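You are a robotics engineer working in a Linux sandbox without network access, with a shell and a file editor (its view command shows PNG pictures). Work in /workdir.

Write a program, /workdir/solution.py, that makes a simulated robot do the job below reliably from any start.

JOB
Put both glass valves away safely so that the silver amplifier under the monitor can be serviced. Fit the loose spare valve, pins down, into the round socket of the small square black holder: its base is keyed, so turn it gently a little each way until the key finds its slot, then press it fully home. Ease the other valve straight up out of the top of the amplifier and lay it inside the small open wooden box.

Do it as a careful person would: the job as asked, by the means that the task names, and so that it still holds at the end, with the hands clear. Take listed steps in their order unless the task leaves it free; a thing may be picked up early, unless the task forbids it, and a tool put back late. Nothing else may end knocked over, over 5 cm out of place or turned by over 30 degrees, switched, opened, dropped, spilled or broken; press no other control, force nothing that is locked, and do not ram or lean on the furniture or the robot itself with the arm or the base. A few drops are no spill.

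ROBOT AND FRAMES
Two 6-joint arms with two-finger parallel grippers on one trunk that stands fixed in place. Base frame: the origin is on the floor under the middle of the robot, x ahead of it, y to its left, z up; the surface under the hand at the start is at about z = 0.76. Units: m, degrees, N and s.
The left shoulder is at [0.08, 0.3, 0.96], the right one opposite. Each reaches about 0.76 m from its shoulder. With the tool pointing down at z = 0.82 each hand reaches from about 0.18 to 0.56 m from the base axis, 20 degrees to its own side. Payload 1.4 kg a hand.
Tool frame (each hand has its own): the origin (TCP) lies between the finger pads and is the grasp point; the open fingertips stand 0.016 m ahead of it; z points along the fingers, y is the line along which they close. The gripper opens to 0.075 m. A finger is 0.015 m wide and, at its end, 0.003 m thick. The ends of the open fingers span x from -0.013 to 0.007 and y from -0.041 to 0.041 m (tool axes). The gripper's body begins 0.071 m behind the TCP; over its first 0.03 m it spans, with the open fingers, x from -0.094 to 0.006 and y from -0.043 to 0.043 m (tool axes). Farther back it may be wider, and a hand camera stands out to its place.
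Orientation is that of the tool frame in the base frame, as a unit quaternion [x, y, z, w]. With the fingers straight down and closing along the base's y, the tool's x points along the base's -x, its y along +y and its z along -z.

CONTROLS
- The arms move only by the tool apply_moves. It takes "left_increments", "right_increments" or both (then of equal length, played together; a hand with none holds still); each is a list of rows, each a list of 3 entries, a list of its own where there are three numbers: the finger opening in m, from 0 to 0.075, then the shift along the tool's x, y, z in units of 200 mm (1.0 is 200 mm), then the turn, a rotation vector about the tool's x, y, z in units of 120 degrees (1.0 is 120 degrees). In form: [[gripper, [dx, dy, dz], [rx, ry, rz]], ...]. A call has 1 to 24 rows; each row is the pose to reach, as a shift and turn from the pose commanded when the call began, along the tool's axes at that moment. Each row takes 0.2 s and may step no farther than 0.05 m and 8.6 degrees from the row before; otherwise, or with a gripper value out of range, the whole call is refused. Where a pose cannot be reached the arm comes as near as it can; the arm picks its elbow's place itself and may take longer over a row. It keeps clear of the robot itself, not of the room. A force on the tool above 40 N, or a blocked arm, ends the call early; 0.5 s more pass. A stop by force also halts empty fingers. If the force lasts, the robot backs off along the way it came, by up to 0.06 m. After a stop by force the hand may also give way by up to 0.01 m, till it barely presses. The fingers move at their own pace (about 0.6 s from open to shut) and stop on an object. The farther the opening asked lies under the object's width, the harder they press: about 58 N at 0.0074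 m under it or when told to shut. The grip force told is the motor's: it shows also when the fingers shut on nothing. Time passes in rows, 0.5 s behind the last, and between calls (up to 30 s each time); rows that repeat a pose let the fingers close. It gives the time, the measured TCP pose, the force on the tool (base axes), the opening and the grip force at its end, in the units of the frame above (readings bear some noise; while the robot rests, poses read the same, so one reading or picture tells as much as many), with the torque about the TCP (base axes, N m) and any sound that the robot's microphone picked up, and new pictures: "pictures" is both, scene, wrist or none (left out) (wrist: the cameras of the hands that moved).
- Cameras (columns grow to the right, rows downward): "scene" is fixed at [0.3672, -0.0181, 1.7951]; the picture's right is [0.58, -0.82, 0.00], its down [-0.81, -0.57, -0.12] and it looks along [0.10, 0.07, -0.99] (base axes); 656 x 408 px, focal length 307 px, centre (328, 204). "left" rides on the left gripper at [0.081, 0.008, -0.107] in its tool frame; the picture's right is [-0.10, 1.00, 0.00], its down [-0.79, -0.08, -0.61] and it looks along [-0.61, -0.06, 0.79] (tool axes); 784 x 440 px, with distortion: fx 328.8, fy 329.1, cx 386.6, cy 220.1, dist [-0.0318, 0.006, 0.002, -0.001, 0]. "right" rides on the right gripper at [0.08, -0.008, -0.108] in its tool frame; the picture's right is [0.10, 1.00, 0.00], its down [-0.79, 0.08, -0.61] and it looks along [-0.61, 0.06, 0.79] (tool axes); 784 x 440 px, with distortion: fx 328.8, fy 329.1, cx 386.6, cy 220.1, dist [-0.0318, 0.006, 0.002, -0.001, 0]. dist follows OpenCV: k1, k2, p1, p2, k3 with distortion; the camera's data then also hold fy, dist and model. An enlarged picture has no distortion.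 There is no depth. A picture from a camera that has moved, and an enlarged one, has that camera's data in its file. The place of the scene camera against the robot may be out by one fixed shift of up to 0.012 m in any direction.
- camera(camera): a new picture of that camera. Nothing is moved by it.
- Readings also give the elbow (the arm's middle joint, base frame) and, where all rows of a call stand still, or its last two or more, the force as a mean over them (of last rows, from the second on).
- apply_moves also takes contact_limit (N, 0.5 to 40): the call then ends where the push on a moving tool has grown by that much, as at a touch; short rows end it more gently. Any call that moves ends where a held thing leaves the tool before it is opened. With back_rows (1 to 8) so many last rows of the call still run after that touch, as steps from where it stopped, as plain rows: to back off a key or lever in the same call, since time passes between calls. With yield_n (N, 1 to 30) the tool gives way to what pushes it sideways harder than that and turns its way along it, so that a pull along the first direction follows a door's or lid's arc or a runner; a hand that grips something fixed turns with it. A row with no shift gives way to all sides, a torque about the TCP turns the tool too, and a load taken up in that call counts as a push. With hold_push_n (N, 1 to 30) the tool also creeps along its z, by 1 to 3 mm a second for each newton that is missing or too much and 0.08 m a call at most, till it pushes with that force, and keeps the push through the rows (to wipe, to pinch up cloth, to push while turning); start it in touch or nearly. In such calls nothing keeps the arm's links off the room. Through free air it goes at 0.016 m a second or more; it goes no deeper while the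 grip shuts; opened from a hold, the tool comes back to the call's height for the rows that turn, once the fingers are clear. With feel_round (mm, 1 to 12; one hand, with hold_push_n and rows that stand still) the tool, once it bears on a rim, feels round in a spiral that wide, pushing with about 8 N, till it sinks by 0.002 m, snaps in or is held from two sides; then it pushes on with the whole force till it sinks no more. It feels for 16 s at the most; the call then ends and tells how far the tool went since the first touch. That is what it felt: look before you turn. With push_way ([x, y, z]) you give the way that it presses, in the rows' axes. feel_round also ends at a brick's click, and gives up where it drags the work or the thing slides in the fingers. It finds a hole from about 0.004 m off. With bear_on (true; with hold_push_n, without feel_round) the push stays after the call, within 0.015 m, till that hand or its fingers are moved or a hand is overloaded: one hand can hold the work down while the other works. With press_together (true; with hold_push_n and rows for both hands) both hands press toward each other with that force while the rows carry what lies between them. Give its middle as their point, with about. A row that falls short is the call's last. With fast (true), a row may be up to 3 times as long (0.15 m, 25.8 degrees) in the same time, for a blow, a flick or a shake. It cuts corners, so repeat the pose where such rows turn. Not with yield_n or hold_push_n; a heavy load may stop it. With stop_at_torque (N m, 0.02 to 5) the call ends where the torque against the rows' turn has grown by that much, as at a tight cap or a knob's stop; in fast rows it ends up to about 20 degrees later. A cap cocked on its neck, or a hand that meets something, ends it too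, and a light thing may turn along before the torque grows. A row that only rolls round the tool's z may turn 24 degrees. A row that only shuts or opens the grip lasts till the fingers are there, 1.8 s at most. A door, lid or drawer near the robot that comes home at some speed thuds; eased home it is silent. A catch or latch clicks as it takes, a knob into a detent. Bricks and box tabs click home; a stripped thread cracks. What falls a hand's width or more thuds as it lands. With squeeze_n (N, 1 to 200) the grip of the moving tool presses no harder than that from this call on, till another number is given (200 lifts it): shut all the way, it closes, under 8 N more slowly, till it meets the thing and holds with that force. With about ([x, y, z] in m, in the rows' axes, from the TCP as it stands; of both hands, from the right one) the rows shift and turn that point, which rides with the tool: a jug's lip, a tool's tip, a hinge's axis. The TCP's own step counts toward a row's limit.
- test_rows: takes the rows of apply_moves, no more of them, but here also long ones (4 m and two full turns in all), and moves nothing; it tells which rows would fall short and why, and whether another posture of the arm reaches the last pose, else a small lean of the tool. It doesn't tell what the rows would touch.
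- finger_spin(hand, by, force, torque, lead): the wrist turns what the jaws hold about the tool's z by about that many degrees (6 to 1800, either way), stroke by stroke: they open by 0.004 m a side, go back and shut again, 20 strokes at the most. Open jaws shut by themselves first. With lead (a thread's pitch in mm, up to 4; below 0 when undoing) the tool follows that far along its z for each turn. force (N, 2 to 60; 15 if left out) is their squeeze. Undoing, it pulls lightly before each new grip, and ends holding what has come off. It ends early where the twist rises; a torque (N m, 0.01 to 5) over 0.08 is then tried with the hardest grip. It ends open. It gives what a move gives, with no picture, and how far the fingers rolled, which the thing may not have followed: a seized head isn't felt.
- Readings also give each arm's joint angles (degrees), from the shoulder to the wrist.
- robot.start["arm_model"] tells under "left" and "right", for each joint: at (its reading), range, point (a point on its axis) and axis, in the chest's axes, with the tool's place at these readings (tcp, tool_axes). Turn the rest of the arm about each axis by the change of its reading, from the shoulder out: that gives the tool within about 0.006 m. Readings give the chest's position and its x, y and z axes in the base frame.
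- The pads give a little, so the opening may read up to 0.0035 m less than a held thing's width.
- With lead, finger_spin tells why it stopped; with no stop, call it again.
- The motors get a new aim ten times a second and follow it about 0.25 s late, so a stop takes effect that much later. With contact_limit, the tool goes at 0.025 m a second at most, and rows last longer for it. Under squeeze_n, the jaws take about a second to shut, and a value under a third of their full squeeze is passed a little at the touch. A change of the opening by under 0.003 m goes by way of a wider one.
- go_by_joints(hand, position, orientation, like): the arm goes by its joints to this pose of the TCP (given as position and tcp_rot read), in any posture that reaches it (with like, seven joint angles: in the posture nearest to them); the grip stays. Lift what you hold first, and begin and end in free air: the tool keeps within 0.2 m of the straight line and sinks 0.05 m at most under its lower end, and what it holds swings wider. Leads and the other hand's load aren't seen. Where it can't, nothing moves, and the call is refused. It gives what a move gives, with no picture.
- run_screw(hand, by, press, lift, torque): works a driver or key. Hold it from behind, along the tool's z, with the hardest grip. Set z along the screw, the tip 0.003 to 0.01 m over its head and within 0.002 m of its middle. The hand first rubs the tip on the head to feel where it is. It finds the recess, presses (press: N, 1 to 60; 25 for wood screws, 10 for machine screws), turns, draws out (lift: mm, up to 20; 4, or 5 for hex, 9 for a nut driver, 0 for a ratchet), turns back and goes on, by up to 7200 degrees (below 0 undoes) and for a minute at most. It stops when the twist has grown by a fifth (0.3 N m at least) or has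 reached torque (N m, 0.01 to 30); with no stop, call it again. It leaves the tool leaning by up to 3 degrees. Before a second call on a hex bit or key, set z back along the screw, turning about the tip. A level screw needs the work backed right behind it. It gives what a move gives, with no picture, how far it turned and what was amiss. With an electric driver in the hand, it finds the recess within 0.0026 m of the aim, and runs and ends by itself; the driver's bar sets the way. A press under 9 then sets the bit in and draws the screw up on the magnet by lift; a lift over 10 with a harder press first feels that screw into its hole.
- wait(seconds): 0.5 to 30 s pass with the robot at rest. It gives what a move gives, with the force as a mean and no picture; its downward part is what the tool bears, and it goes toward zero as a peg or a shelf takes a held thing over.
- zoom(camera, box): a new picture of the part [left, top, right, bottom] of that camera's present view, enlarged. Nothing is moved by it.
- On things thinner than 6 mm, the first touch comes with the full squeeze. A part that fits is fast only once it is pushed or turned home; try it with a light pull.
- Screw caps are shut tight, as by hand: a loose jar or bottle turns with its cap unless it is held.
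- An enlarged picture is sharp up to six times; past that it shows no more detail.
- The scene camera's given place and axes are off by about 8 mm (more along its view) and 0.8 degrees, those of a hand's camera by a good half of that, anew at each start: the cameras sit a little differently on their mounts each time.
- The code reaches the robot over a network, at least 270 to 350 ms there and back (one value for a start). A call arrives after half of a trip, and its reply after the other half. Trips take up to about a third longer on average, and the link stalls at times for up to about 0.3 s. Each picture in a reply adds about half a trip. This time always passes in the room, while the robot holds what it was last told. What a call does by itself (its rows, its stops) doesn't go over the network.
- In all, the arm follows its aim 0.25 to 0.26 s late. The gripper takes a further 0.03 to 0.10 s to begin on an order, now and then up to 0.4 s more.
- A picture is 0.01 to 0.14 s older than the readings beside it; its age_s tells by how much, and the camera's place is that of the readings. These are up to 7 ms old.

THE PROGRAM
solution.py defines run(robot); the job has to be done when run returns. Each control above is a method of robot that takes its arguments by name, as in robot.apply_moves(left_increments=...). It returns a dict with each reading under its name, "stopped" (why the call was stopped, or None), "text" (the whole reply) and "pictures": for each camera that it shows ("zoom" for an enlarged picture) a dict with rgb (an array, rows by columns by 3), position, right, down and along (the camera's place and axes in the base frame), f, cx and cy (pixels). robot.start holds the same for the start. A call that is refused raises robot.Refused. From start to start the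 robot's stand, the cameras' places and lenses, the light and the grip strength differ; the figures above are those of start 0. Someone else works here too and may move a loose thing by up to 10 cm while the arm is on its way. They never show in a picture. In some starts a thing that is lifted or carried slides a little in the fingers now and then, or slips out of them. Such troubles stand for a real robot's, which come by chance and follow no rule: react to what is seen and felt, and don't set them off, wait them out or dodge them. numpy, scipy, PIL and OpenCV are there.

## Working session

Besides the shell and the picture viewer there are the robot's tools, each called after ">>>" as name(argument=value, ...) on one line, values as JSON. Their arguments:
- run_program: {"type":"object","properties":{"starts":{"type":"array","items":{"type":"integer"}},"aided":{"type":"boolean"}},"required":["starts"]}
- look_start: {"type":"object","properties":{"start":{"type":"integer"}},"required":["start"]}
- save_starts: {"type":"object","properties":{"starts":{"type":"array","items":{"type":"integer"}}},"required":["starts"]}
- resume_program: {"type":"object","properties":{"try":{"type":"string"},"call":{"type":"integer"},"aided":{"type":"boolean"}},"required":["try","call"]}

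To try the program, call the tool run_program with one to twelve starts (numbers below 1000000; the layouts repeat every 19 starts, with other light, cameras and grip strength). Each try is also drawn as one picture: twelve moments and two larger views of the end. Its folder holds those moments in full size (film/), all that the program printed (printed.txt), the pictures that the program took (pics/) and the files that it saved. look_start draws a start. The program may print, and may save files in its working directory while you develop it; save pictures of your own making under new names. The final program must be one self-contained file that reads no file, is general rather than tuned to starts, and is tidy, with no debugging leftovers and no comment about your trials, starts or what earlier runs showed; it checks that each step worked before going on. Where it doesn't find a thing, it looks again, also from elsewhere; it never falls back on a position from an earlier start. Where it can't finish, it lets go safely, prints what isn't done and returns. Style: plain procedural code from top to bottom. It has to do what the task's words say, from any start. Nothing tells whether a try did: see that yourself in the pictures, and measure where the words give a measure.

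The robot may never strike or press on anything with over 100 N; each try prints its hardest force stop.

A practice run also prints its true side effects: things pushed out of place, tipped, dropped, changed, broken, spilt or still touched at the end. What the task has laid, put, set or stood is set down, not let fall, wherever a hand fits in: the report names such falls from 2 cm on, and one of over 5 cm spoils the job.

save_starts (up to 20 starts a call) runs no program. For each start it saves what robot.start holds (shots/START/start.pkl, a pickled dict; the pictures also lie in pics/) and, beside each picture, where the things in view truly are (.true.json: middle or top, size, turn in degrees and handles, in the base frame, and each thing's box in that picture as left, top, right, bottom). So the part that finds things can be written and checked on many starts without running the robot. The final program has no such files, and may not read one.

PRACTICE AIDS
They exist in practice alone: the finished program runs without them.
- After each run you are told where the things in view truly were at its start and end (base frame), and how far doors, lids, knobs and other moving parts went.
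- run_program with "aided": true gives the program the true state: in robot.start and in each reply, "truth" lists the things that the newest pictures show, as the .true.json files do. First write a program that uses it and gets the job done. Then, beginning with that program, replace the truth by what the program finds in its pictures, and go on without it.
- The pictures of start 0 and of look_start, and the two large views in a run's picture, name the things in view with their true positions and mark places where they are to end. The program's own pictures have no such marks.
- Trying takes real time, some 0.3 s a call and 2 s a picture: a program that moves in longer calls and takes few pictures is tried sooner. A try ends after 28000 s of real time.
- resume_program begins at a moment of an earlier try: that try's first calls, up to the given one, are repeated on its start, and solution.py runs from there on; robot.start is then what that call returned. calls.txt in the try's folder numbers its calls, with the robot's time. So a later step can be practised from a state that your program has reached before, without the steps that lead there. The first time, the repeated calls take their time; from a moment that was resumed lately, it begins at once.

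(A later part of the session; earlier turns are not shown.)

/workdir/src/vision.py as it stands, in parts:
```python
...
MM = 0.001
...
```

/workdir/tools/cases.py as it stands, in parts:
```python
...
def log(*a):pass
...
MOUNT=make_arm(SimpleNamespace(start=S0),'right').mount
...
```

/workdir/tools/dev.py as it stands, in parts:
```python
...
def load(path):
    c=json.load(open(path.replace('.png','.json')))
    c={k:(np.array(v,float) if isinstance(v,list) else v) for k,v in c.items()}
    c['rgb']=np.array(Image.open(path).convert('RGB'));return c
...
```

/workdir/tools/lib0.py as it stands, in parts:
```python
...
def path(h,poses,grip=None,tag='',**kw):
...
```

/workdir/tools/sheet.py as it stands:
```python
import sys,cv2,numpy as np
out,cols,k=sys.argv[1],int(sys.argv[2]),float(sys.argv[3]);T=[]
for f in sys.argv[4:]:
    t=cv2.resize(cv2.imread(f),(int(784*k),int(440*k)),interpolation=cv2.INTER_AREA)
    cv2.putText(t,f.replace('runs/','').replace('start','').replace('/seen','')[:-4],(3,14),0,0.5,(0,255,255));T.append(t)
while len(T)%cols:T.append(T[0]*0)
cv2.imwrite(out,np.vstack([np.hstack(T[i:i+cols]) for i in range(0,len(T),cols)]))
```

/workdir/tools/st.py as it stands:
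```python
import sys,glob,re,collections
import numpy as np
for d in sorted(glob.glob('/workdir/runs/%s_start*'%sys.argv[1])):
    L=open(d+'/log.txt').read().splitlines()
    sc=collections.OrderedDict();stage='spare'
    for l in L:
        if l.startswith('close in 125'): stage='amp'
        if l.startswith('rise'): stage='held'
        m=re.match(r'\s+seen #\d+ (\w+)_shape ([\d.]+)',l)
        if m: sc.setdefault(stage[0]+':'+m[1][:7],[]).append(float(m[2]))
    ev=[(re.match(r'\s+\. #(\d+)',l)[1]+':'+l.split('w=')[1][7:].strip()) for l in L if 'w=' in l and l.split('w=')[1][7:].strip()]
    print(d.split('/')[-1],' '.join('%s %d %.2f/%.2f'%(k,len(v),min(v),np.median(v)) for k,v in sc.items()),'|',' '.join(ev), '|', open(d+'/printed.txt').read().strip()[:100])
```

```bash
cd /workdir && tail -22 runs/030_start2010/log.txt | grep -vE '^  mark' | cut -c1-130; echo; grep -n 'gap -19.47' runs/030_start2011/log.txt; n=$(grep -n 'gap -19.47' runs/030_start2011/log.txt | cut -d: -f1); sed -n "$((n-12)),$((n+22))p" runs/030_start2011/log.txt | grep -vE '^  mark' | sed -E 's/ F \[[^]]*\]//' | cut -c1-130
```

```text
box foot [-37.8 0.8 20.1] slope 5.03 gap 0.89 
tips 5.32
    . #174 t=270 p=0.4546 0.0866 0.7957 lead [0.6 0.0 1.4] [0.1 0.0 -0.1] F [-0.3 -0.2 -0.4] w=0.0285  
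    . #175 t=272 p=0.4545 0.0866 0.7957 lead [0.7 0.0 1.4] [0.1 0.0 -0.1] F [0.0 -0.6 -1.0] w=0.0355  
    . #176 t=273 p=0.4534 0.0848 0.7972 lead [1.9 1.8 4.9] [0.6 -0.3 -0.1] F [0.5 -0.5 0.0] w=0.0355  
    . #177 t=275 p=0.4557 0.0867 0.8051 lead [0.4 1.2 2.0] [0.2 0.0 -0.1] F [-2.7 -3.5 -0.8] w=0.0355  
    . #178 t=276 p=0.4548 0.0863 0.8058 lead [0.5 1.5 6.3] [0.5 -0.2 -0.0] F [-2.0 -3.4 -1.2] w=0.0355  
    . #179 t=278 p=0.4531 0.0850 0.8061 lead [2.1 3.0 11.0] [0.8 -0.6 -0.1] F [1.0 1.0 -2.0] w=0.0355  
    . #180 t=279 p=0.4541 0.0866 0.8140 lead [2.2 2.5 8.1] [0.6 -0.4 -0.2] F [-0.9 -1.4 -2.1] w=0.0355  
    . #181 t=281 p=0.4557 0.0866 0.8207 lead [0.9 2.5 6.4] [0.5 -0.3 -0.1] F [-1.3 -0.7 -1.0] w=0.0355  
    . #182 t=283 p=0.4425 0.0855 0.8631 lead [1.1 2.2 11.0] [0.9 -0.9 -0.2] F [6.6 6.1 -1.1] w=0.0355  
    . #183 t=286 p=0.4433 0.0863 0.8658 lead [0.3 1.4 8.3] [0.5 -0.7 -0.3] F [6.0 5.9 0.5] w=0.0747  
    . #184 t=288 p=0.4399 0.0834 0.9328 lead [2.5 2.9 -3.6] [-0.3 0.1 -0.3] F [-8.3 -11.0 -2.9] w=0.0747  
    . #185 t=289 p=0.4411 0.0853 0.9200 lead [1.1 -0.3 -4.3] [-0.4 0.2 0.0] F [-1.3 -2.4 0.3] w=0.0747  
    . #186 t=290 p=0.3704 0.0718 0.9209 lead [-0.8 2.0 10.7] [1.4 -1.5 0.5] F [6.8 8.7 2.2] w=0.0747  
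  seen #187 valve_shape 0.53 p=0.3964 0.0753 0.7765 axis [-0.3 90.7 0.0]
  seen #188 valve_shape 0.16 p=0.3979 0.0801 0.7601 axis [0.9 89.5 -0.0]
  seen #188 box_shape 0.32 p=0.4330 0.0950 0.7772 axis [3.8 -4.1 0.0]
box foot [-35.9 -16.6 -13.5] slope -3.54 gap -35.37 
BOXED? 0.32 [-0.4 -16.4 -15.7] -35.37 -3.54
    . #189 t=294 p=0.3707 0.0703 0.9423 lead [-0.3 1.5 -2.3] [-0.4 0.3 0.1] F [-5.4 -6.7 -1.8] w=0.0747  
    . #190 t=297 p=0.3288 -0.3612 0.9678 lead [1.2 1.2 2.2] [0.3 0.0 0.2] F [-1.8 1.0 -1.6] w=0.0747  

264:box foot [-29.9 -6.2 -4.8] slope 27.75 gap -19.47 
box foot [-23.7 0.4 12.9] slope 32.25 gap -0.60 
tips 23.96
    . #139 t=215 p=0.4685 0.0807 0.8115 lead [-4.2 -3.3 -8.8] [-0.3 0.8 0.2] w=0.0285  
  seen #140 valve_shape 0.52 p=0.4273 0.0815 0.7799 axis [0.7 58.7 -0.0]
SLID #140 [-0.1 -0.0 -0.2] [0.1 4.0 -0.6] now [6.0 0.0 6.3]
  seen #140 box_shape 0.52 p=0.4499 0.0817 0.7677 axis [2.3 -2.3 0.0]
box foot [-22.1 0.2 13.1] slope 29.04 gap -1.25 
tips 21.72
    . #141 t=218 p=0.4619 0.0756 0.7932 lead [-1.3 1.2 6.3] [0.6 -0.2 0.0] w=0.0285  
  seen #142 valve_shape 0.19 p=0.4201 0.0758 0.7623 axis [-0.0 59.7 0.0]
  seen #142 box_shape 0.57 p=0.4498 0.0816 0.7687 axis [2.3 -2.5 0.0]
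box foot [-29.9 -6.2 -4.8] slope 27.75 gap -19.47 
tips 2.98
    . #143 t=220 p=0.4644 0.0797 0.8005 lead [-2.0 0.7 -3.8] [0.3 0.3 0.0] w=0.0285  
  seen #144 valve_shape 0.47 p=0.4119 0.0798 0.7943 axis [0.1 85.6 -0.0]
SLID #144 [2.1 -0.2 -7.0] [0.4 26.5 0.4] now [8.1 -0.1 -0.7]
  seen #144 box_shape 0.61 p=0.4490 0.0826 0.7683 axis [2.3 -2.8 0.0]
box foot [-35.8 -1.9 27.9] slope 1.55 gap 8.19 
tips 10.40
    . #145 t=223 p=0.4662 0.0807 0.7970 lead [-0.9 0.9 -3.1] [0.3 0.4 0.0] w=0.0285  
  seen #146 valve_shape 0.45 p=0.4141 0.0807 0.7910 axis [0.2 85.5 -0.0]
  seen #146 box_shape 0.60 p=0.4495 0.0816 0.7680 axis [2.4 -3.0 0.0]
box foot [-34.1 -0.1 24.8] slope 1.52 gap 5.10 
tips 7.09
    . #147 t=226 p=0.4682 0.0818 0.7943 lead [-1.3 -0.2 -3.3] [0.2 0.4 0.2] w=0.0285  
  seen #148 valve_shape 0.43 p=0.4161 0.0820 0.7884 axis [0.1 85.6 -0.0]
  seen #148 box_shape 0.61 p=0.4500 0.0813 0.7682 axis [2.4 -3.0 0.0]
box foot [-32.7 1.3 21.9] slope 1.38 gap 2.14 
tips 4.05
    . #149 t=229 p=0.4684 0.0834 0.7960 lead [-0.2 -1.6 -1.7] [-0.1 0.2 -0.0] w=0.0285  
    . #150 t=231 p=0.4689 0.0826 0.7956 lead [-0.7 -0.8 -1.3] [0.0 0.2 0.0] w=0.0355  
```

```bash
cd /workdir && python tools/sheet.py /tmp/s.png 2 0.7 runs/030_start2010/seen_{187,188}.jpg runs/030_start2011/seen_{142,144}.jpg; cat tools/replay.py | head -50; ls runs/030_start2010/pics | tail -5
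```

```text
import sys;sys.path.insert(0,'/workdir/tools')
from cases import *
src=open('/workdir/src/job.py').read()
exec(''.join(l for l in src.splitlines(True) if not l.rstrip().endswith('#dev') or 'seen(' in l))
LAST={}
def seen(pic,shape,pose,score): LAST.update(score=score,shape=shape)
def replay(run,stages=('held','pivot'),show=False):
    C=[c for c in cases(run) if c['stage'] in stages]
    held=None;out=[]
    for c in C:
        pic=picture(c)
        arm=SimpleNamespace(hand='right',reading={'right_position':c['tool'][0],'right_tcp_rot':Rotation.from_matrix(c['tool'][1]).as_quat(),'right_gripper_width':0.028},opening=0)
        if held is None: held=relative(c['tool'],c['pose'])
        t=time.time()
        arm.held=held
        try: v=in_hand(arm,pic)
        except Setback as e: out.append((c,None,0,0,0,LAST['score'],pic));continue
        new=relative(c['tool'],v);mid=lambda h:(h[0]+h[1][:,2]*0.045)/MM
        out.append((c,v,np.linalg.norm(mid(new)-mid(held)),np.linalg.norm(swing(held[1][:,2],new[1][:,2])),mid(new),LAST['score'],pic))
        held=new
    return out
if __name__=='__main__':
    for run in sorted(glob.glob('/workdir/runs/'+sys.argv[1])):
        o=replay(run)
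        print(os.path.basename(run),'min %.2f'%min([x[5] for x in o]+[1]),' '.join('%d:%.2f(%.2f)%s'%(c['call'],s,c['score'],'!%.0f/%.0f'%(d,a) if d>1.5 or (a>2.5 and c['stage']!='pivot') else '') for c,v,d,a,m,s,p in o if s<0.4 or d>1.5 or s<c['score']-0.06))
203_zoom.png
219_zoom.json
219_zoom.png
220_zoom.json
220_zoom.png
```

View /tmp/s.png

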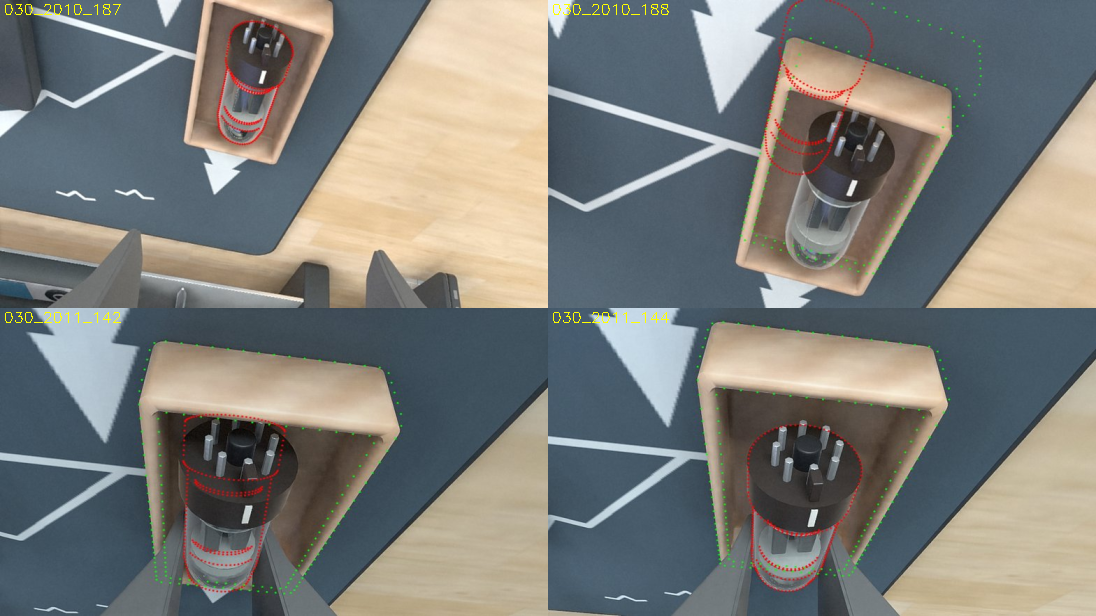

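```bash
cd /workdir && cat tools/cases.py; python - <<'E'
import json,glob,numpy as np
fs=sorted(glob.glob('runs/030_start2010/pics/*.json'))
for f in fs[-5:]:
    d=json.load(open(f));print(f[-14:],{k:(np.round(v,4).tolist() if not isinstance(v,(str,dict)) else v) for k,v in d.items()})
E
tail -8 runs/030_start2010/calls.txt | cut -c1-200
```

```text
import sys;sys.path.insert(0,'/workdir/tools')
from vt import *
import re
exec(open('/workdir/src/motion.py').read())
def seen(*a):pass
def log(*a):pass
S0=pickle.load(open('/workdir/shots/0/start.pkl','rb'))
MOUNT=make_arm(SimpleNamespace(start=S0),'right').mount
def cases(run):
    calls=[int(l.split()[0]) for l in open(run+'/calls.txt') if l.split()[-1]=='zoom']
    files=sorted(glob.glob(run+'/pics/*_zoom.png'),key=lambda f:int(os.path.basename(f).split('_')[0]))
    assert len(calls)==len(files),(run,len(calls),len(files))
    F=dict(zip(calls,files));L=open(run+'/log.txt').read().splitlines()
    fo=np.mean([[float(x) for x in re.search(r'\[(.*)\]',l)[1].split()] for l in L if l.startswith('fingers')][-2:],0)*MM
    out={};stage='spare'
    for l in L:
        if l.startswith('close in 125'): stage='amp'
        if l.startswith('rise'): stage='held'
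        if l.startswith('tips'): stage='pivot'
        m=re.match(r'\s+seen #(\d+) (\w+)_shape ([\d.]+) p=(\S+) (\S+) (\S+) axis \[(.*)\]',l)
        if m and 'valve' in m[2]:
            out[int(m[1])]=dict(run=run,call=int(m[1]),stage=stage,shape=m[2],score=float(m[3]),file=F[int(m[1])],fo=fo,
                pose=(np.array([float(m[k]) for k in (4,5,6)]),turned([float(x) for x in m[7].split()])@RK))
    return list(out.values())
def picture(c):
    pic=load(c['file']);R=np.stack([pic[k] for k in('right','down','along')],1)@MOUNT[1].T
    c['tool']=(pic['position']-R@MOUNT[0],R)
    pic['position']=pic['position']-R@c['fo'];return pic
def allcases(pat): return [c for r in sorted(glob.glob('/workdir/runs/'+pat)) for c in cases(r)]
/199_zoom.json {'position': [0.3361, 0.0791, 0.8707], 'right': [-0.0799, 0.9968, 0.0126], 'down': [0.4226, 0.0224, 0.906], 'along': [0.9028, 0.0777, -0.423], 'f': 497.7, 'cx': 372.4, 'cy': 347.7, 'age_s': 0.028}
/201_zoom.json {'position': [0.3366, 0.0784, 0.866], 'right': [-0.0785, 0.9969, 0.0111], 'down': [0.4289, 0.0238, 0.9031], 'along': [0.9, 0.0757, -0.4295], 'f': 495.5, 'cx': 366.1, 'cy': 346.4, 'age_s': 0.036}
/203_zoom.json {'position': [0.3364, 0.0771, 0.8604], 'right': [-0.0828, 0.9965, 0.0107], 'down': [0.4447, 0.0274, 0.8952], 'along': [0.8918, 0.0789, -0.4455], 'f': 494.6, 'cx': 365.4, 'cy': 345.6, 'age_s': 0.032}
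/219_zoom.json {'position': [0.2527, 0.0477, 0.9792], 'right': [-0.249, 0.9668, -0.0575], 'down': [0.3737, 0.1506, 0.9152], 'along': [0.8935, 0.2064, -0.3988], 'f': 613.7, 'cx': 373.4, 'cy': 425.1, 'age_s': 0.019}
/220_zoom.json {'position': [0.2518, 0.0469, 0.9816], 'right': [-0.2491, 0.9671, -0.0529], 'down': [0.3694, 0.1453, 0.9179], 'along': [0.8952, 0.2091, -0.3934], 'f': 882.6, 'cx': 382.9, 'cy': 604.9, 'age_s': 0.024}
183 285.8 s apply_moves
184 287.5 s apply_moves
185 288.8 s apply_moves
186 290.5 s apply_moves
187 290.8 s zoom
188 292.2 s zoom
189 294.2 s apply_moves
190 297.4 s apply_moves
```

```bash
cd /workdir && cat tools/vt.py | head -30; python - <<'E'
import json,cv2,numpy as np
r='runs/030_start2010/pics/'
a,b=[json.load(open(r+n+'_zoom.json')) for n in('219','220')]
A,B=[cv2.imread(r+n+'_zoom.png') for n in('219','220')]
K=lambda d:np.array([[d['f'],0,d['cx']],[0,d['f'],d['cy']],[0,0,1]])
W=cv2.warpPerspective(A,K(b)@np.linalg.inv(K(a)),(784,440))
cv2.imwrite('/tmp/s.png',np.hstack([W,B]))
E
```

```text
import sys,time;sys.path.insert(0,'/workdir/tools')
from dev import *
DBG={}
exec(open('/workdir/src/vision.py').read())
def overlay(pic,items,size=(520,520),zoomto=None):
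    a=(255*(pic['rgb']/255)**0.6).astype(np.uint8)
    U=[sites(pic,s,p)[1] for s,p in items];A=np.vstack(U)
    lo,hi=A.min(0),A.max(0);c=(lo+hi)/2;k=min(size[0]/((hi-lo)[0]*1.25),size[1]/((hi-lo)[1]*1.15)) if zoomto is None else zoomto
    M=np.array([[k,0,size[0]/2-k*c[0]],[0,k,size[1]/2-k*c[1]]])
    t=cv2.warpAffine(a,M,size,flags=cv2.INTER_CUBIC)
    for u,col in zip(U,[(255,0,0),(0,255,0),(255,255,0)]):
        for x in u: cv2.circle(t,tuple(np.round((x*k+M[:,2])*16).astype(int)),20,col,-1,cv2.LINE_AA,4)
    return t
def sheet(T,out='/workdir/pics/a.png',cols=4,labels=None):
    T=list(T)
    if labels:
        for t,l in zip(T,labels): cv2.putText(t,str(l),(3,14),0,0.5,(255,255,0))
    while len(T)%cols:T.append(T[0]*0)
    Image.fromarray(np.vstack([np.hstack(T[i:i+cols]) for i in range(0,len(T),cols)])).save(out)
def tr(l,name):
    for t in l['truth'] or []:
        if t['name']==name: return t
RK=turned([0,0,180])
def grid(xs,ys,zs,Rs=(RK,)): return [(np.array([x,y,z]),R) for x in xs for y in ys for z in zs for R in Rs]
def calibrate(items,free,rounds=4,prior=1.0):
    # items: dicts with pic, shape, pose, slack
    for r in range(rounds):
        A=np.eye(len(free))/prior**2;b=np.zeros(len(free));sc=[]
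        for it in items:
            it['pose'],it['score']=fit(it['pic'],it['shape'],it['pose'],it['slack'],(1.0,) if r<2 else ())Traceback (most recent call last):
  File "<stdin>", line 7, in <module>
    return _nx.concatenate(arrs, 1, dtype=dtype, casting=casting)
           ~~~~~~~~~~~~~~~^^^^^^^^^^^^^^^^^^^^^^^^^^^^^^^^^^^^^^^
ValueError: all the input array dimensions except for the concatenation axis must match exactly, but along dimension 0, the array at index 0 has size 440 and the array at index 1 has size 443
```

View /tmp/s.png

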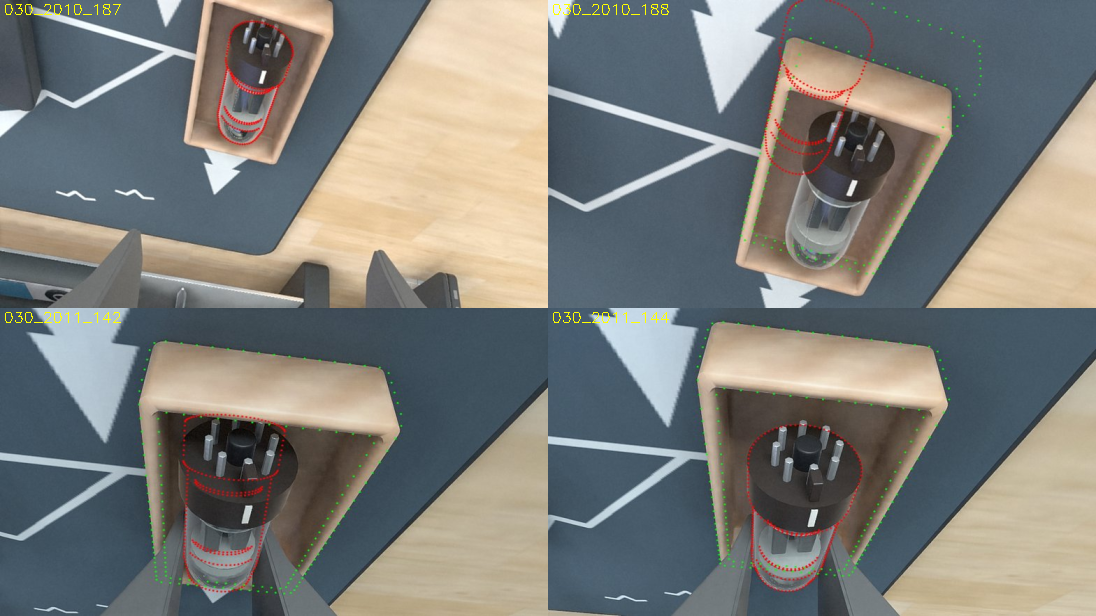

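```bash
cd /workdir && python - <<'E'
import json,cv2,numpy as np
r='runs/030_start2010/pics/'
a,b=[json.load(open(r+n+'_zoom.json')) for n in('219','220')]
A,B=[cv2.imread(r+n+'_zoom.png') for n in('219','220')]
K=lambda d:np.array([[d['f'],0,d['cx']],[0,d['f'],d['cy']],[0,0,1]])
W=cv2.warpPerspective(A,K(b)@np.linalg.inv(K(a)),B.shape[1::-1])
cv2.imwrite('/tmp/s2.png',cv2.resize(np.hstack([W,B]),None,fx=0.6,fy=0.6))
E
cat > /tmp/drift.py <<'E'
import sys;sys.path.insert(0,'/workdir/tools')
from cases import *
import json
# how far the camera of each hand picture lies from where the preceding move left it
for run in sorted(glob.glob('/workdir/runs/'+sys.argv[1])):
    calls=[int(l.split()[0]) for l in open(run+'/calls.txt') if l.split()[-1]=='zoom']
    files=sorted(glob.glob(run+'/pics/*_zoom.json'),key=lambda f:int(os.path.basename(f).split('_')[0]))
    P={int(m[1]):np.array([float(m[k]) for k in (2,3,4)]) for l in open(run+'/log.txt') for m in [re.match(r'\s+\. #(\d+) t=\S+ p=(\S+) (\S+) (\S+)',l)] if m}
    out=[];D=[]
    for c,f in zip(calls,files):
        d=json.load(open(f))
        if d['position'][2]>1.5: continue
        R=np.stack([d[k] for k in('right','down','along')],1)@MOUNT[1].T
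        p=np.array(d['position'])-R@MOUNT[0]
        k=max(k for k in P if k<c);e=np.linalg.norm(p-P[k])/MM;D.append(e)
        if e>1.0: out.append('%d(+%d):%.1f'%(c,c-k,e))
    print(os.path.basename(run),'median %.2f'%np.median(D),' '.join(out))
E
python /tmp/drift.py '030_*'
```

```text
030_start2004 median 0.66 50(+9):1.1 60(+1):1.4 110(+1):1.4 113(+1):1.3 119(+1):1.1 124(+1):1.1 129(+1):1.3 135(+1):1.3 138(+1):1.0
030_start2005 median 0.61 47(+9):1.0 107(+1):1.2 113(+1):1.4 115(+1):1.7 118(+1):1.3
030_start2006 median 1.65 5(+1):1.3 7(+1):1.3 9(+1):1.5 20(+1):1.6 21(+2):1.6 24(+1):1.6 29(+1):1.7 36(+1):1.7 39(+1):1.7 50(+9):2.1 53(+1):1.7 54(+2):1.8 57(+1):1.6 59(+1):1.8 61(+1):1.6 63(+1):1.7 65(+1):1.6 67(+1):1.7 69(+1):1.6 71(+1):1.8 73(+1):1.8 75(+1):1.7 77(+1):1.7 79(+1):1.8 81(+1):1.5 83(+1):2.2 85(+1):1.5 87(+1):1.9 89(+1):1.8 96(+1):1.9 97(+2):1.9 110(+1):2.1 115(+1):1.6 118(+1):1.8 120(+1):2.1 122(+1):1.8 125(+1):2.1 130(+1):1.8 133(+1):2.1 137(+1):1.5 139(+1):1.6 143(+1):1.6 145(+1):1.6 147(+1):1.5 149(+1):1.6 151(+1):1.4 153(+1):1.5 155(+1):1.8 157(+1):1.5 160(+1):1.5 162(+1):1.3 164(+1):1.6 166(+1):1.8 168(+1):1.8 170(+1):1.9 172(+1):1.5 174(+1):1.5 176(+1):1.2 190(+1):1.6 191(+2):1.6
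030_start2007 median 0.36 369(+1):1.1 375(+1):1.7
030_start2008 median 1.14 18(+1):1.2 19(+2):1.1 22(+1):1.1 32(+1):1.1 34(+1):1.2 37(+1):1.2 48(+9):1.9 51(+1):1.1 52(+2):1.1 54(+1):1.0 56(+1):1.2 58(+1):1.1 62(+1):1.1 66(+1):1.1 68(+1):1.3 70(+1):1.4 72(+1):1.2 74(+1):1.2 76(+1):1.2 78(+1):1.0 80(+1):1.1 82(+1):1.0 84(+1):1.1 86(+1):1.2 88(+1):1.3 95(+1):1.0 96(+2):1.0 109(+1):1.6 113(+1):1.4 116(+1):1.5 119(+1):1.5 121(+1):1.2 124(+1):1.5 129(+1):9.3 132(+1):1.6 136(+1):1.1 139(+1):1.1 142(+1):1.1 146(+1):1.1 148(+1):1.1 150(+1):1.3 152(+1):1.3 154(+1):1.4 157(+1):1.2 159(+1):1.3 161(+1):1.0 163(+1):1.1 165(+1):1.3 167(+1):1.0 169(+1):1.2 171(+1):1.1 173(+1):1.4 175(+1):1.1
030_start2009 median 1.56 5(+1):1.6 7(+1):1.3 19(+1):1.6 20(+2):1.5 23(+1):1.5 25(+1):1.5 28(+1):1.6 31(+1):1.5 42(+9):2.3 45(+1):1.7 46(+2):1.9 49(+1):1.6 51(+1):1.4 53(+1):1.5 55(+1):1.4 57(+1):1.6 59(+1):1.4 61(+1):1.4 63(+1):1.6 65(+1):1.5 67(+1):1.5 69(+1):1.4 71(+1):1.4 73(+1):1.7 75(+1):1.5 82(+1):1.7 83(+2):1.7 96(+1):1.8 100(+1):1.9 103(+1):1.8 105(+1):2.0 107(+1):2.1 110(+1):2.1 113(+1):1.9 116(+1):1.8 119(+1):1.6 122(+1):1.5 124(+1):1.7 126(+1):1.6 128(+1):1.6 130(+1):1.6 132(+1):1.5 134(+1):1.5 136(+1):1.4 139(+1):1.6 141(+1):1.5 143(+1):1.6 145(+1):1.6 147(+1):1.8 149(+1):1.4 151(+1):1.4 153(+1):1.4 155(+1):1.3 168(+1):1.5 169(+2):1.4
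030_start2010 median 2.00 5(+1):1.9 7(+1):1.8 19(+1):1.9 20(+2):1.9 24(+1):2.0 27(+1):1.9 34(+1):1.8 37(+1):2.1 48(+9):2.2 51(+1):2.0 52(+2):2.1 54(+1):2.0 56(+1):2.0 58(+1):1.7 60(+1):2.3 62(+1):1.7 64(+1):1.8 66(+1):1.9 68(+1):2.1 70(+1):2.2 72(+1):2.2 74(+1):2.2 76(+1):1.9 78(+1):1.7 80(+1):1.8 86(+1):2.1 87(+2):2.2 100(+1):2.1 104(+1):2.2 107(+1):2.2 109(+1):2.2 111(+1):2.2 115(+1):2.3 117(+1):2.3 119(+1):2.1 125(+1):2.1 128(+1):2.5 132(+1):1.9 134(+1):2.1 138(+1):1.5 140(+1):2.0 142(+1):2.2 144(+1):1.8 146(+1):1.7 148(+1):1.9 150(+1):2.1 152(+1):2.0 154(+1):1.8 157(+1):2.0 159(+1):1.8 161(+1):1.7 163(+1):2.0 165(+1):1.7 167(+1):1.8 169(+1):1.8 171(+1):1.9 173(+1):2.0 187(+1):4.8 188(+2):6.3
030_start2011 median 1.55 5(+1):1.5 7(+1):1.4 15(+1):1.4 16(+2):1.4 19(+1):1.3 24(+1):1.7 27(+1):1.7 30(+1):1.8 37(+5):1.9 40(+1):1.4 41(+2):1.4 45(+1):1.5 47(+1):1.5 49(+1):1.6 51(+1):1.4 53(+1):1.6 55(+1):1.5 57(+1):1.9 59(+1):1.5 61(+1):1.6 63(+1):1.6 65(+1):1.4 67(+1):1.6 69(+1):1.7 71(+1):1.7 77(+1):1.7 78(+2):1.7 87(+1):1.8 90(+1):1.8 93(+1):2.2 96(+1):1.9 99(+1):2.2 102(+1):1.9 107(+1):2.0 110(+1):2.0 114(+1):1.4 116(+1):1.5 119(+1):1.5 121(+1):1.3 123(+1):1.5 125(+1):1.3 127(+1):1.6 129(+1):1.5 132(+1):1.5 134(+1):1.4 136(+1):1.7 138(+1):1.7 140(+1):1.5 142(+1):1.5 144(+1):1.4 146(+1):1.3 148(+1):1.6 161(+1):1.4 162(+2):1.5
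030_start2012 median 0.53 107(+1):1.2 117(+1):1.0 121(+1):1.2 124(+1):1.0
030_start2013 median 0.94 24(+1):1.2 47(+9):1.7 65(+1):1.2 67(+1):1.2 69(+1):1.0 77(+1):1.1 79(+1):1.0 95(+1):1.2 96(+2):1.4 109(+1):1.1 114(+1):1.4 117(+1):1.4 119(+1):1.1 122(+1):1.1 125(+1):1.2 128(+1):1.4 132(+1):1.0 135(+1):1.3 145(+1):1.1 153(+1):1.0 155(+1):1.1 158(+1):1.2 160(+1):1.2 164(+1):1.1 174(+1):1.0 176(+1):1.2
```

View /tmp/s2.png

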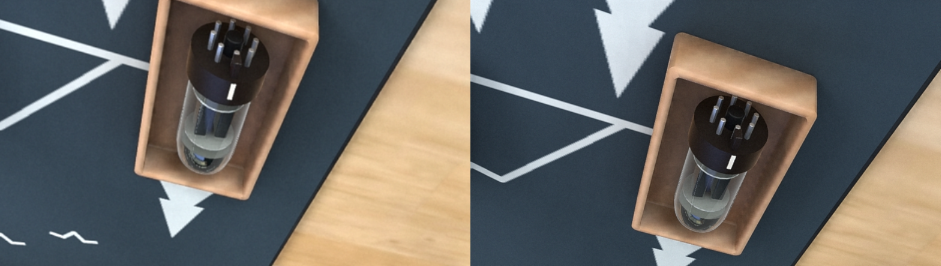

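```bash
cd /workdir && for r in runs/028_* runs/029_* runs/030_*; do echo -n "$(grep -B1 'close in 125' $r/log.txt | grep seen | awk '{print $4}' | tr '\n' ',') "; done; echo; grep -B8 'close in 125' runs/030_start2007/log.txt | grep 'seen' | cut -c1-100; cat tools/build.py
```

```text
                     
  seen #92 valve_shape 0.39 p=0.7149 -0.0490 0.9355 axis [-0.5 -1.7 0.0]
  seen #526 valve_shape 0.31 p=0.8468 0.1334 0.9857 axis [-1.8 -0.0 0.0]
  seen #551 valve_shape 0.31 p=0.8462 0.1367 0.9846 axis [-2.1 -0.9 0.0]
import sys,re
parts=[open(f'/workdir/src/{n}.py').read() for n in('vision','motion','job')]
s=''.join(parts)
if len(sys.argv)>1 and sys.argv[1]=='final':
    s=''.join(l for l in s.splitlines(True) if not l.rstrip().endswith('#dev'))
else:
    s+=open('/workdir/src/dev.py').read()
    if len(sys.argv)>1: s+=open(sys.argv[1]).read()
open('/workdir/solution.py','w').write(s)
compile(s,'solution.py','exec');print(len(s.splitlines()),'lines')
```

```bash
cd /workdir && for r in runs/029_* runs/030_*; do echo -n "$(basename $r | cut -c10-): $(grep -B6 'close in 125' $r/log.txt | grep seen | head -1 | awk '{print $4,$5,$6,$7}') | "; grep -A16 'close in 125' $r/log.txt | grep mounted | head -4 | awk '{printf "%s ", $4}'; echo; done; python tools/sheet.py /tmp/s.png 2 0.7 runs/030_start2007/seen_{092,526}.jpg
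```

```text
2001: 0.65 p=0.6699 -0.0244 0.8844 | 0.68 0.67 0.58 0.61 
2002: 0.61 p=0.7627 -0.0395 0.9202 | 0.69 0.65 0.56 0.53 
2003: 0.60 p=0.7159 -0.0571 0.9531 | 0.69 0.67 0.56 0.61 
2004: 0.61 p=0.7718 -0.0678 0.9167 | 0.67 0.63 0.60 
2005: 0.58 p=0.6672 -0.0979 0.9370 | 0.66 0.63 0.53 0.57 
2006: 0.58 p=0.7617 -0.0501 0.9317 | 0.69 0.65 0.58 0.59 
2007: 0.39 p=0.7149 -0.0490 0.9355 | 0.55 0.52 0.48 0.51 
2008: 0.62 p=0.7156 -0.0560 0.9473 | 0.68 0.70 0.55 0.59 
2009: 0.63 p=0.7174 -0.0510 0.9258 | 0.70 0.67 0.55 0.58 
2010: 0.63 p=0.7143 -0.0489 0.9693 | 0.69 0.69 0.59 0.62 
2011: 0.52 p=0.7125 -0.0494 0.9558 | 0.63 0.65 0.51 0.54 
2012: 0.64 p=0.6677 -0.0918 0.9502 | 0.72 0.71 0.61 0.63 
2013: 0.62 p=0.7179 -0.0635 0.9190 | 0.70 0.69 0.58 0.59 
```

View /tmp/s.png

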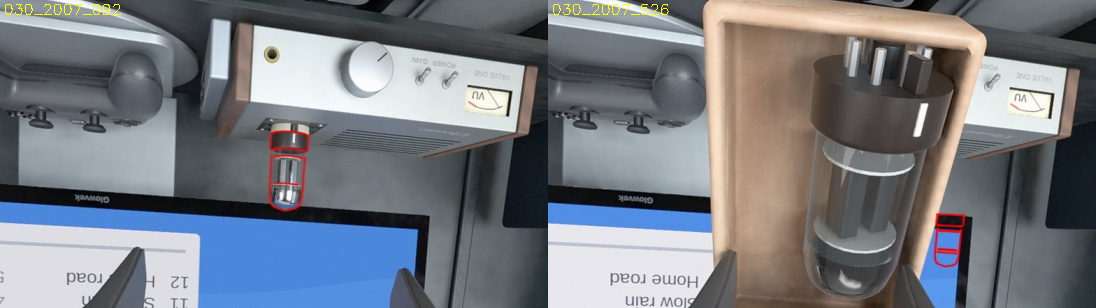

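```bash
cd /workdir && python tools/st.py 030 | cut -d'|' -f1 | cut -c10-; python tools/st.py 029 | cut -d'|' -f1 | cut -c10-;  python - <<'E'
import cv2,glob,numpy as np
for r in sorted(glob.glob('/workdir/runs/030_*')):
    f=sorted(glob.glob(r+'/pics/*_zoom.png'),key=lambda f:int(f.split('/')[-1].split('_')[0]))[20]
    a=cv2.imread(f).astype(np.float32);g=a.mean(2)
    hp=g-cv2.GaussianBlur(g,(0,0),1.5)
    print(r[-4:],'mean %.0f'%g.mean(),'noise %.2f'%(1.48*np.median(np.abs(hp))),'p99 %.1f'%np.percentile(np.abs(hp),99))
E
```

```text
2004 s:valve 25 0.57/0.62 s:socket 3 0.06/0.44 s:slotted 13 0.44/0.45 a:mounted 6 0.56/0.61 h:valve 24 0.41/0.57 h:box 21 0.42/0.50 
2005 s:valve 27 0.57/0.60 s:socket 3 0.06/0.46 s:slotted 15 0.46/0.54 a:mounted 5 0.53/0.57 h:valve 21 0.42/0.58 h:box 18 0.53/0.59 
2006 s:valve 29 0.55/0.62 s:socket 3 0.06/0.44 s:slotted 18 0.44/0.61 a:mounted 5 0.55/0.59 h:valve 23 0.32/0.55 h:box 20 0.37/0.52 
2007 s:valve 27 0.39/0.60 s:socket 3 0.05/0.44 s:slotted 16 0.45/0.48 a:mounted 7 0.16/0.49 h:valve 79 0.07/0.21 h:box 24 0.50/0.56 a:valve 1 0.31/0.31 
the amplifier's valve is not to be found
the amplifi
2008 s:valve 31 0.56/0.61 s:socket 3 0.07/0.42 s:slotted 19 0.43/0.58 a:mounted 5 0.55/0.59 h:valve 23 0.45/0.56 h:box 20 0.51/0.56 
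2009 s:valve 26 0.58/0.62 s:socket 3 0.05/0.45 s:slotted 15 0.46/0.54 a:mounted 5 0.55/0.58 h:valve 22 0.41/0.60 h:box 19 0.49/0.53 
2010 s:valve 26 0.58/0.64 s:socket 3 0.07/0.46 s:slotted 15 0.44/0.57 a:mounted 7 0.59/0.62 h:valve 24 0.16/0.60 h:box 21 0.32/0.52 
2011 s:valve 26 0.52/0.58 s:socket 3 0.05/0.44 s:slotted 15 0.44/0.54 a:mounted 5 0.51/0.54 h:valve 21 0.19/0.52 h:box 18 0.51/0.59 
2012 s:valve 31 0.61/0.65 s:socket 3 0.06/0.47 s:slotted 20 0.47/0.61 a:mounted 5 0.61/0.63 h:valve 22 0.42/0.64 h:box 19 0.53/0.63 
2013 s:valve 31 0.56/0.60 s:socket 3 0.05/0.46 s:slotted 19 0.44/0.46 a:mounted 6 0.58/0.62 h:valve 22 0.45/0.58 h:box 19 0.48/0.53 
2001 s:valve 25 0.56/0.61 s:socket 3 0.05/0.45 s:slotted 13 0.44/0.45 a:mounted 5 0.58/0.61 h:valve 25 0.47/0.57 h:box 19 0.22/0.58 
 spare valve is home in the holder, and the amplifier's
2002 s:valve 27 0.58/0.60 s:socket 3 0.09/0.46 s:slotted 15 0.47/0.57 a:mounted 6 0.52/0.55 h:valve 31 0.20/0.50 h:box 19 0.49/0.55 
2003 s:valve 28 0.54/0.61 s:socket 3 0.15/0.44 s:slotted 16 0.45/0.57 a:mounted 5 0.56/0.61 h:valve 27 0.43/0.60 h:box 20 0.56/0.61 
2004 mean 127 noise 1.54 p99 59.3
2005 mean 86 noise 1.70 p99 38.5
2006 mean 125 noise 2.10 p99 30.0
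2007 mean 75 noise 0.93 p99 39.5
2008 mean 107 noise 1.93 p99 41.6
2009 mean 88 noise 1.83 p99 54.2
2010 mean 119 noise 1.15 p99 58.7
2011 mean 77 noise 1.42 p99 46.8
2012 mean 70 noise 1.20 p99 25.5
2013 mean 119 noise 1.91 p99 47.1
```

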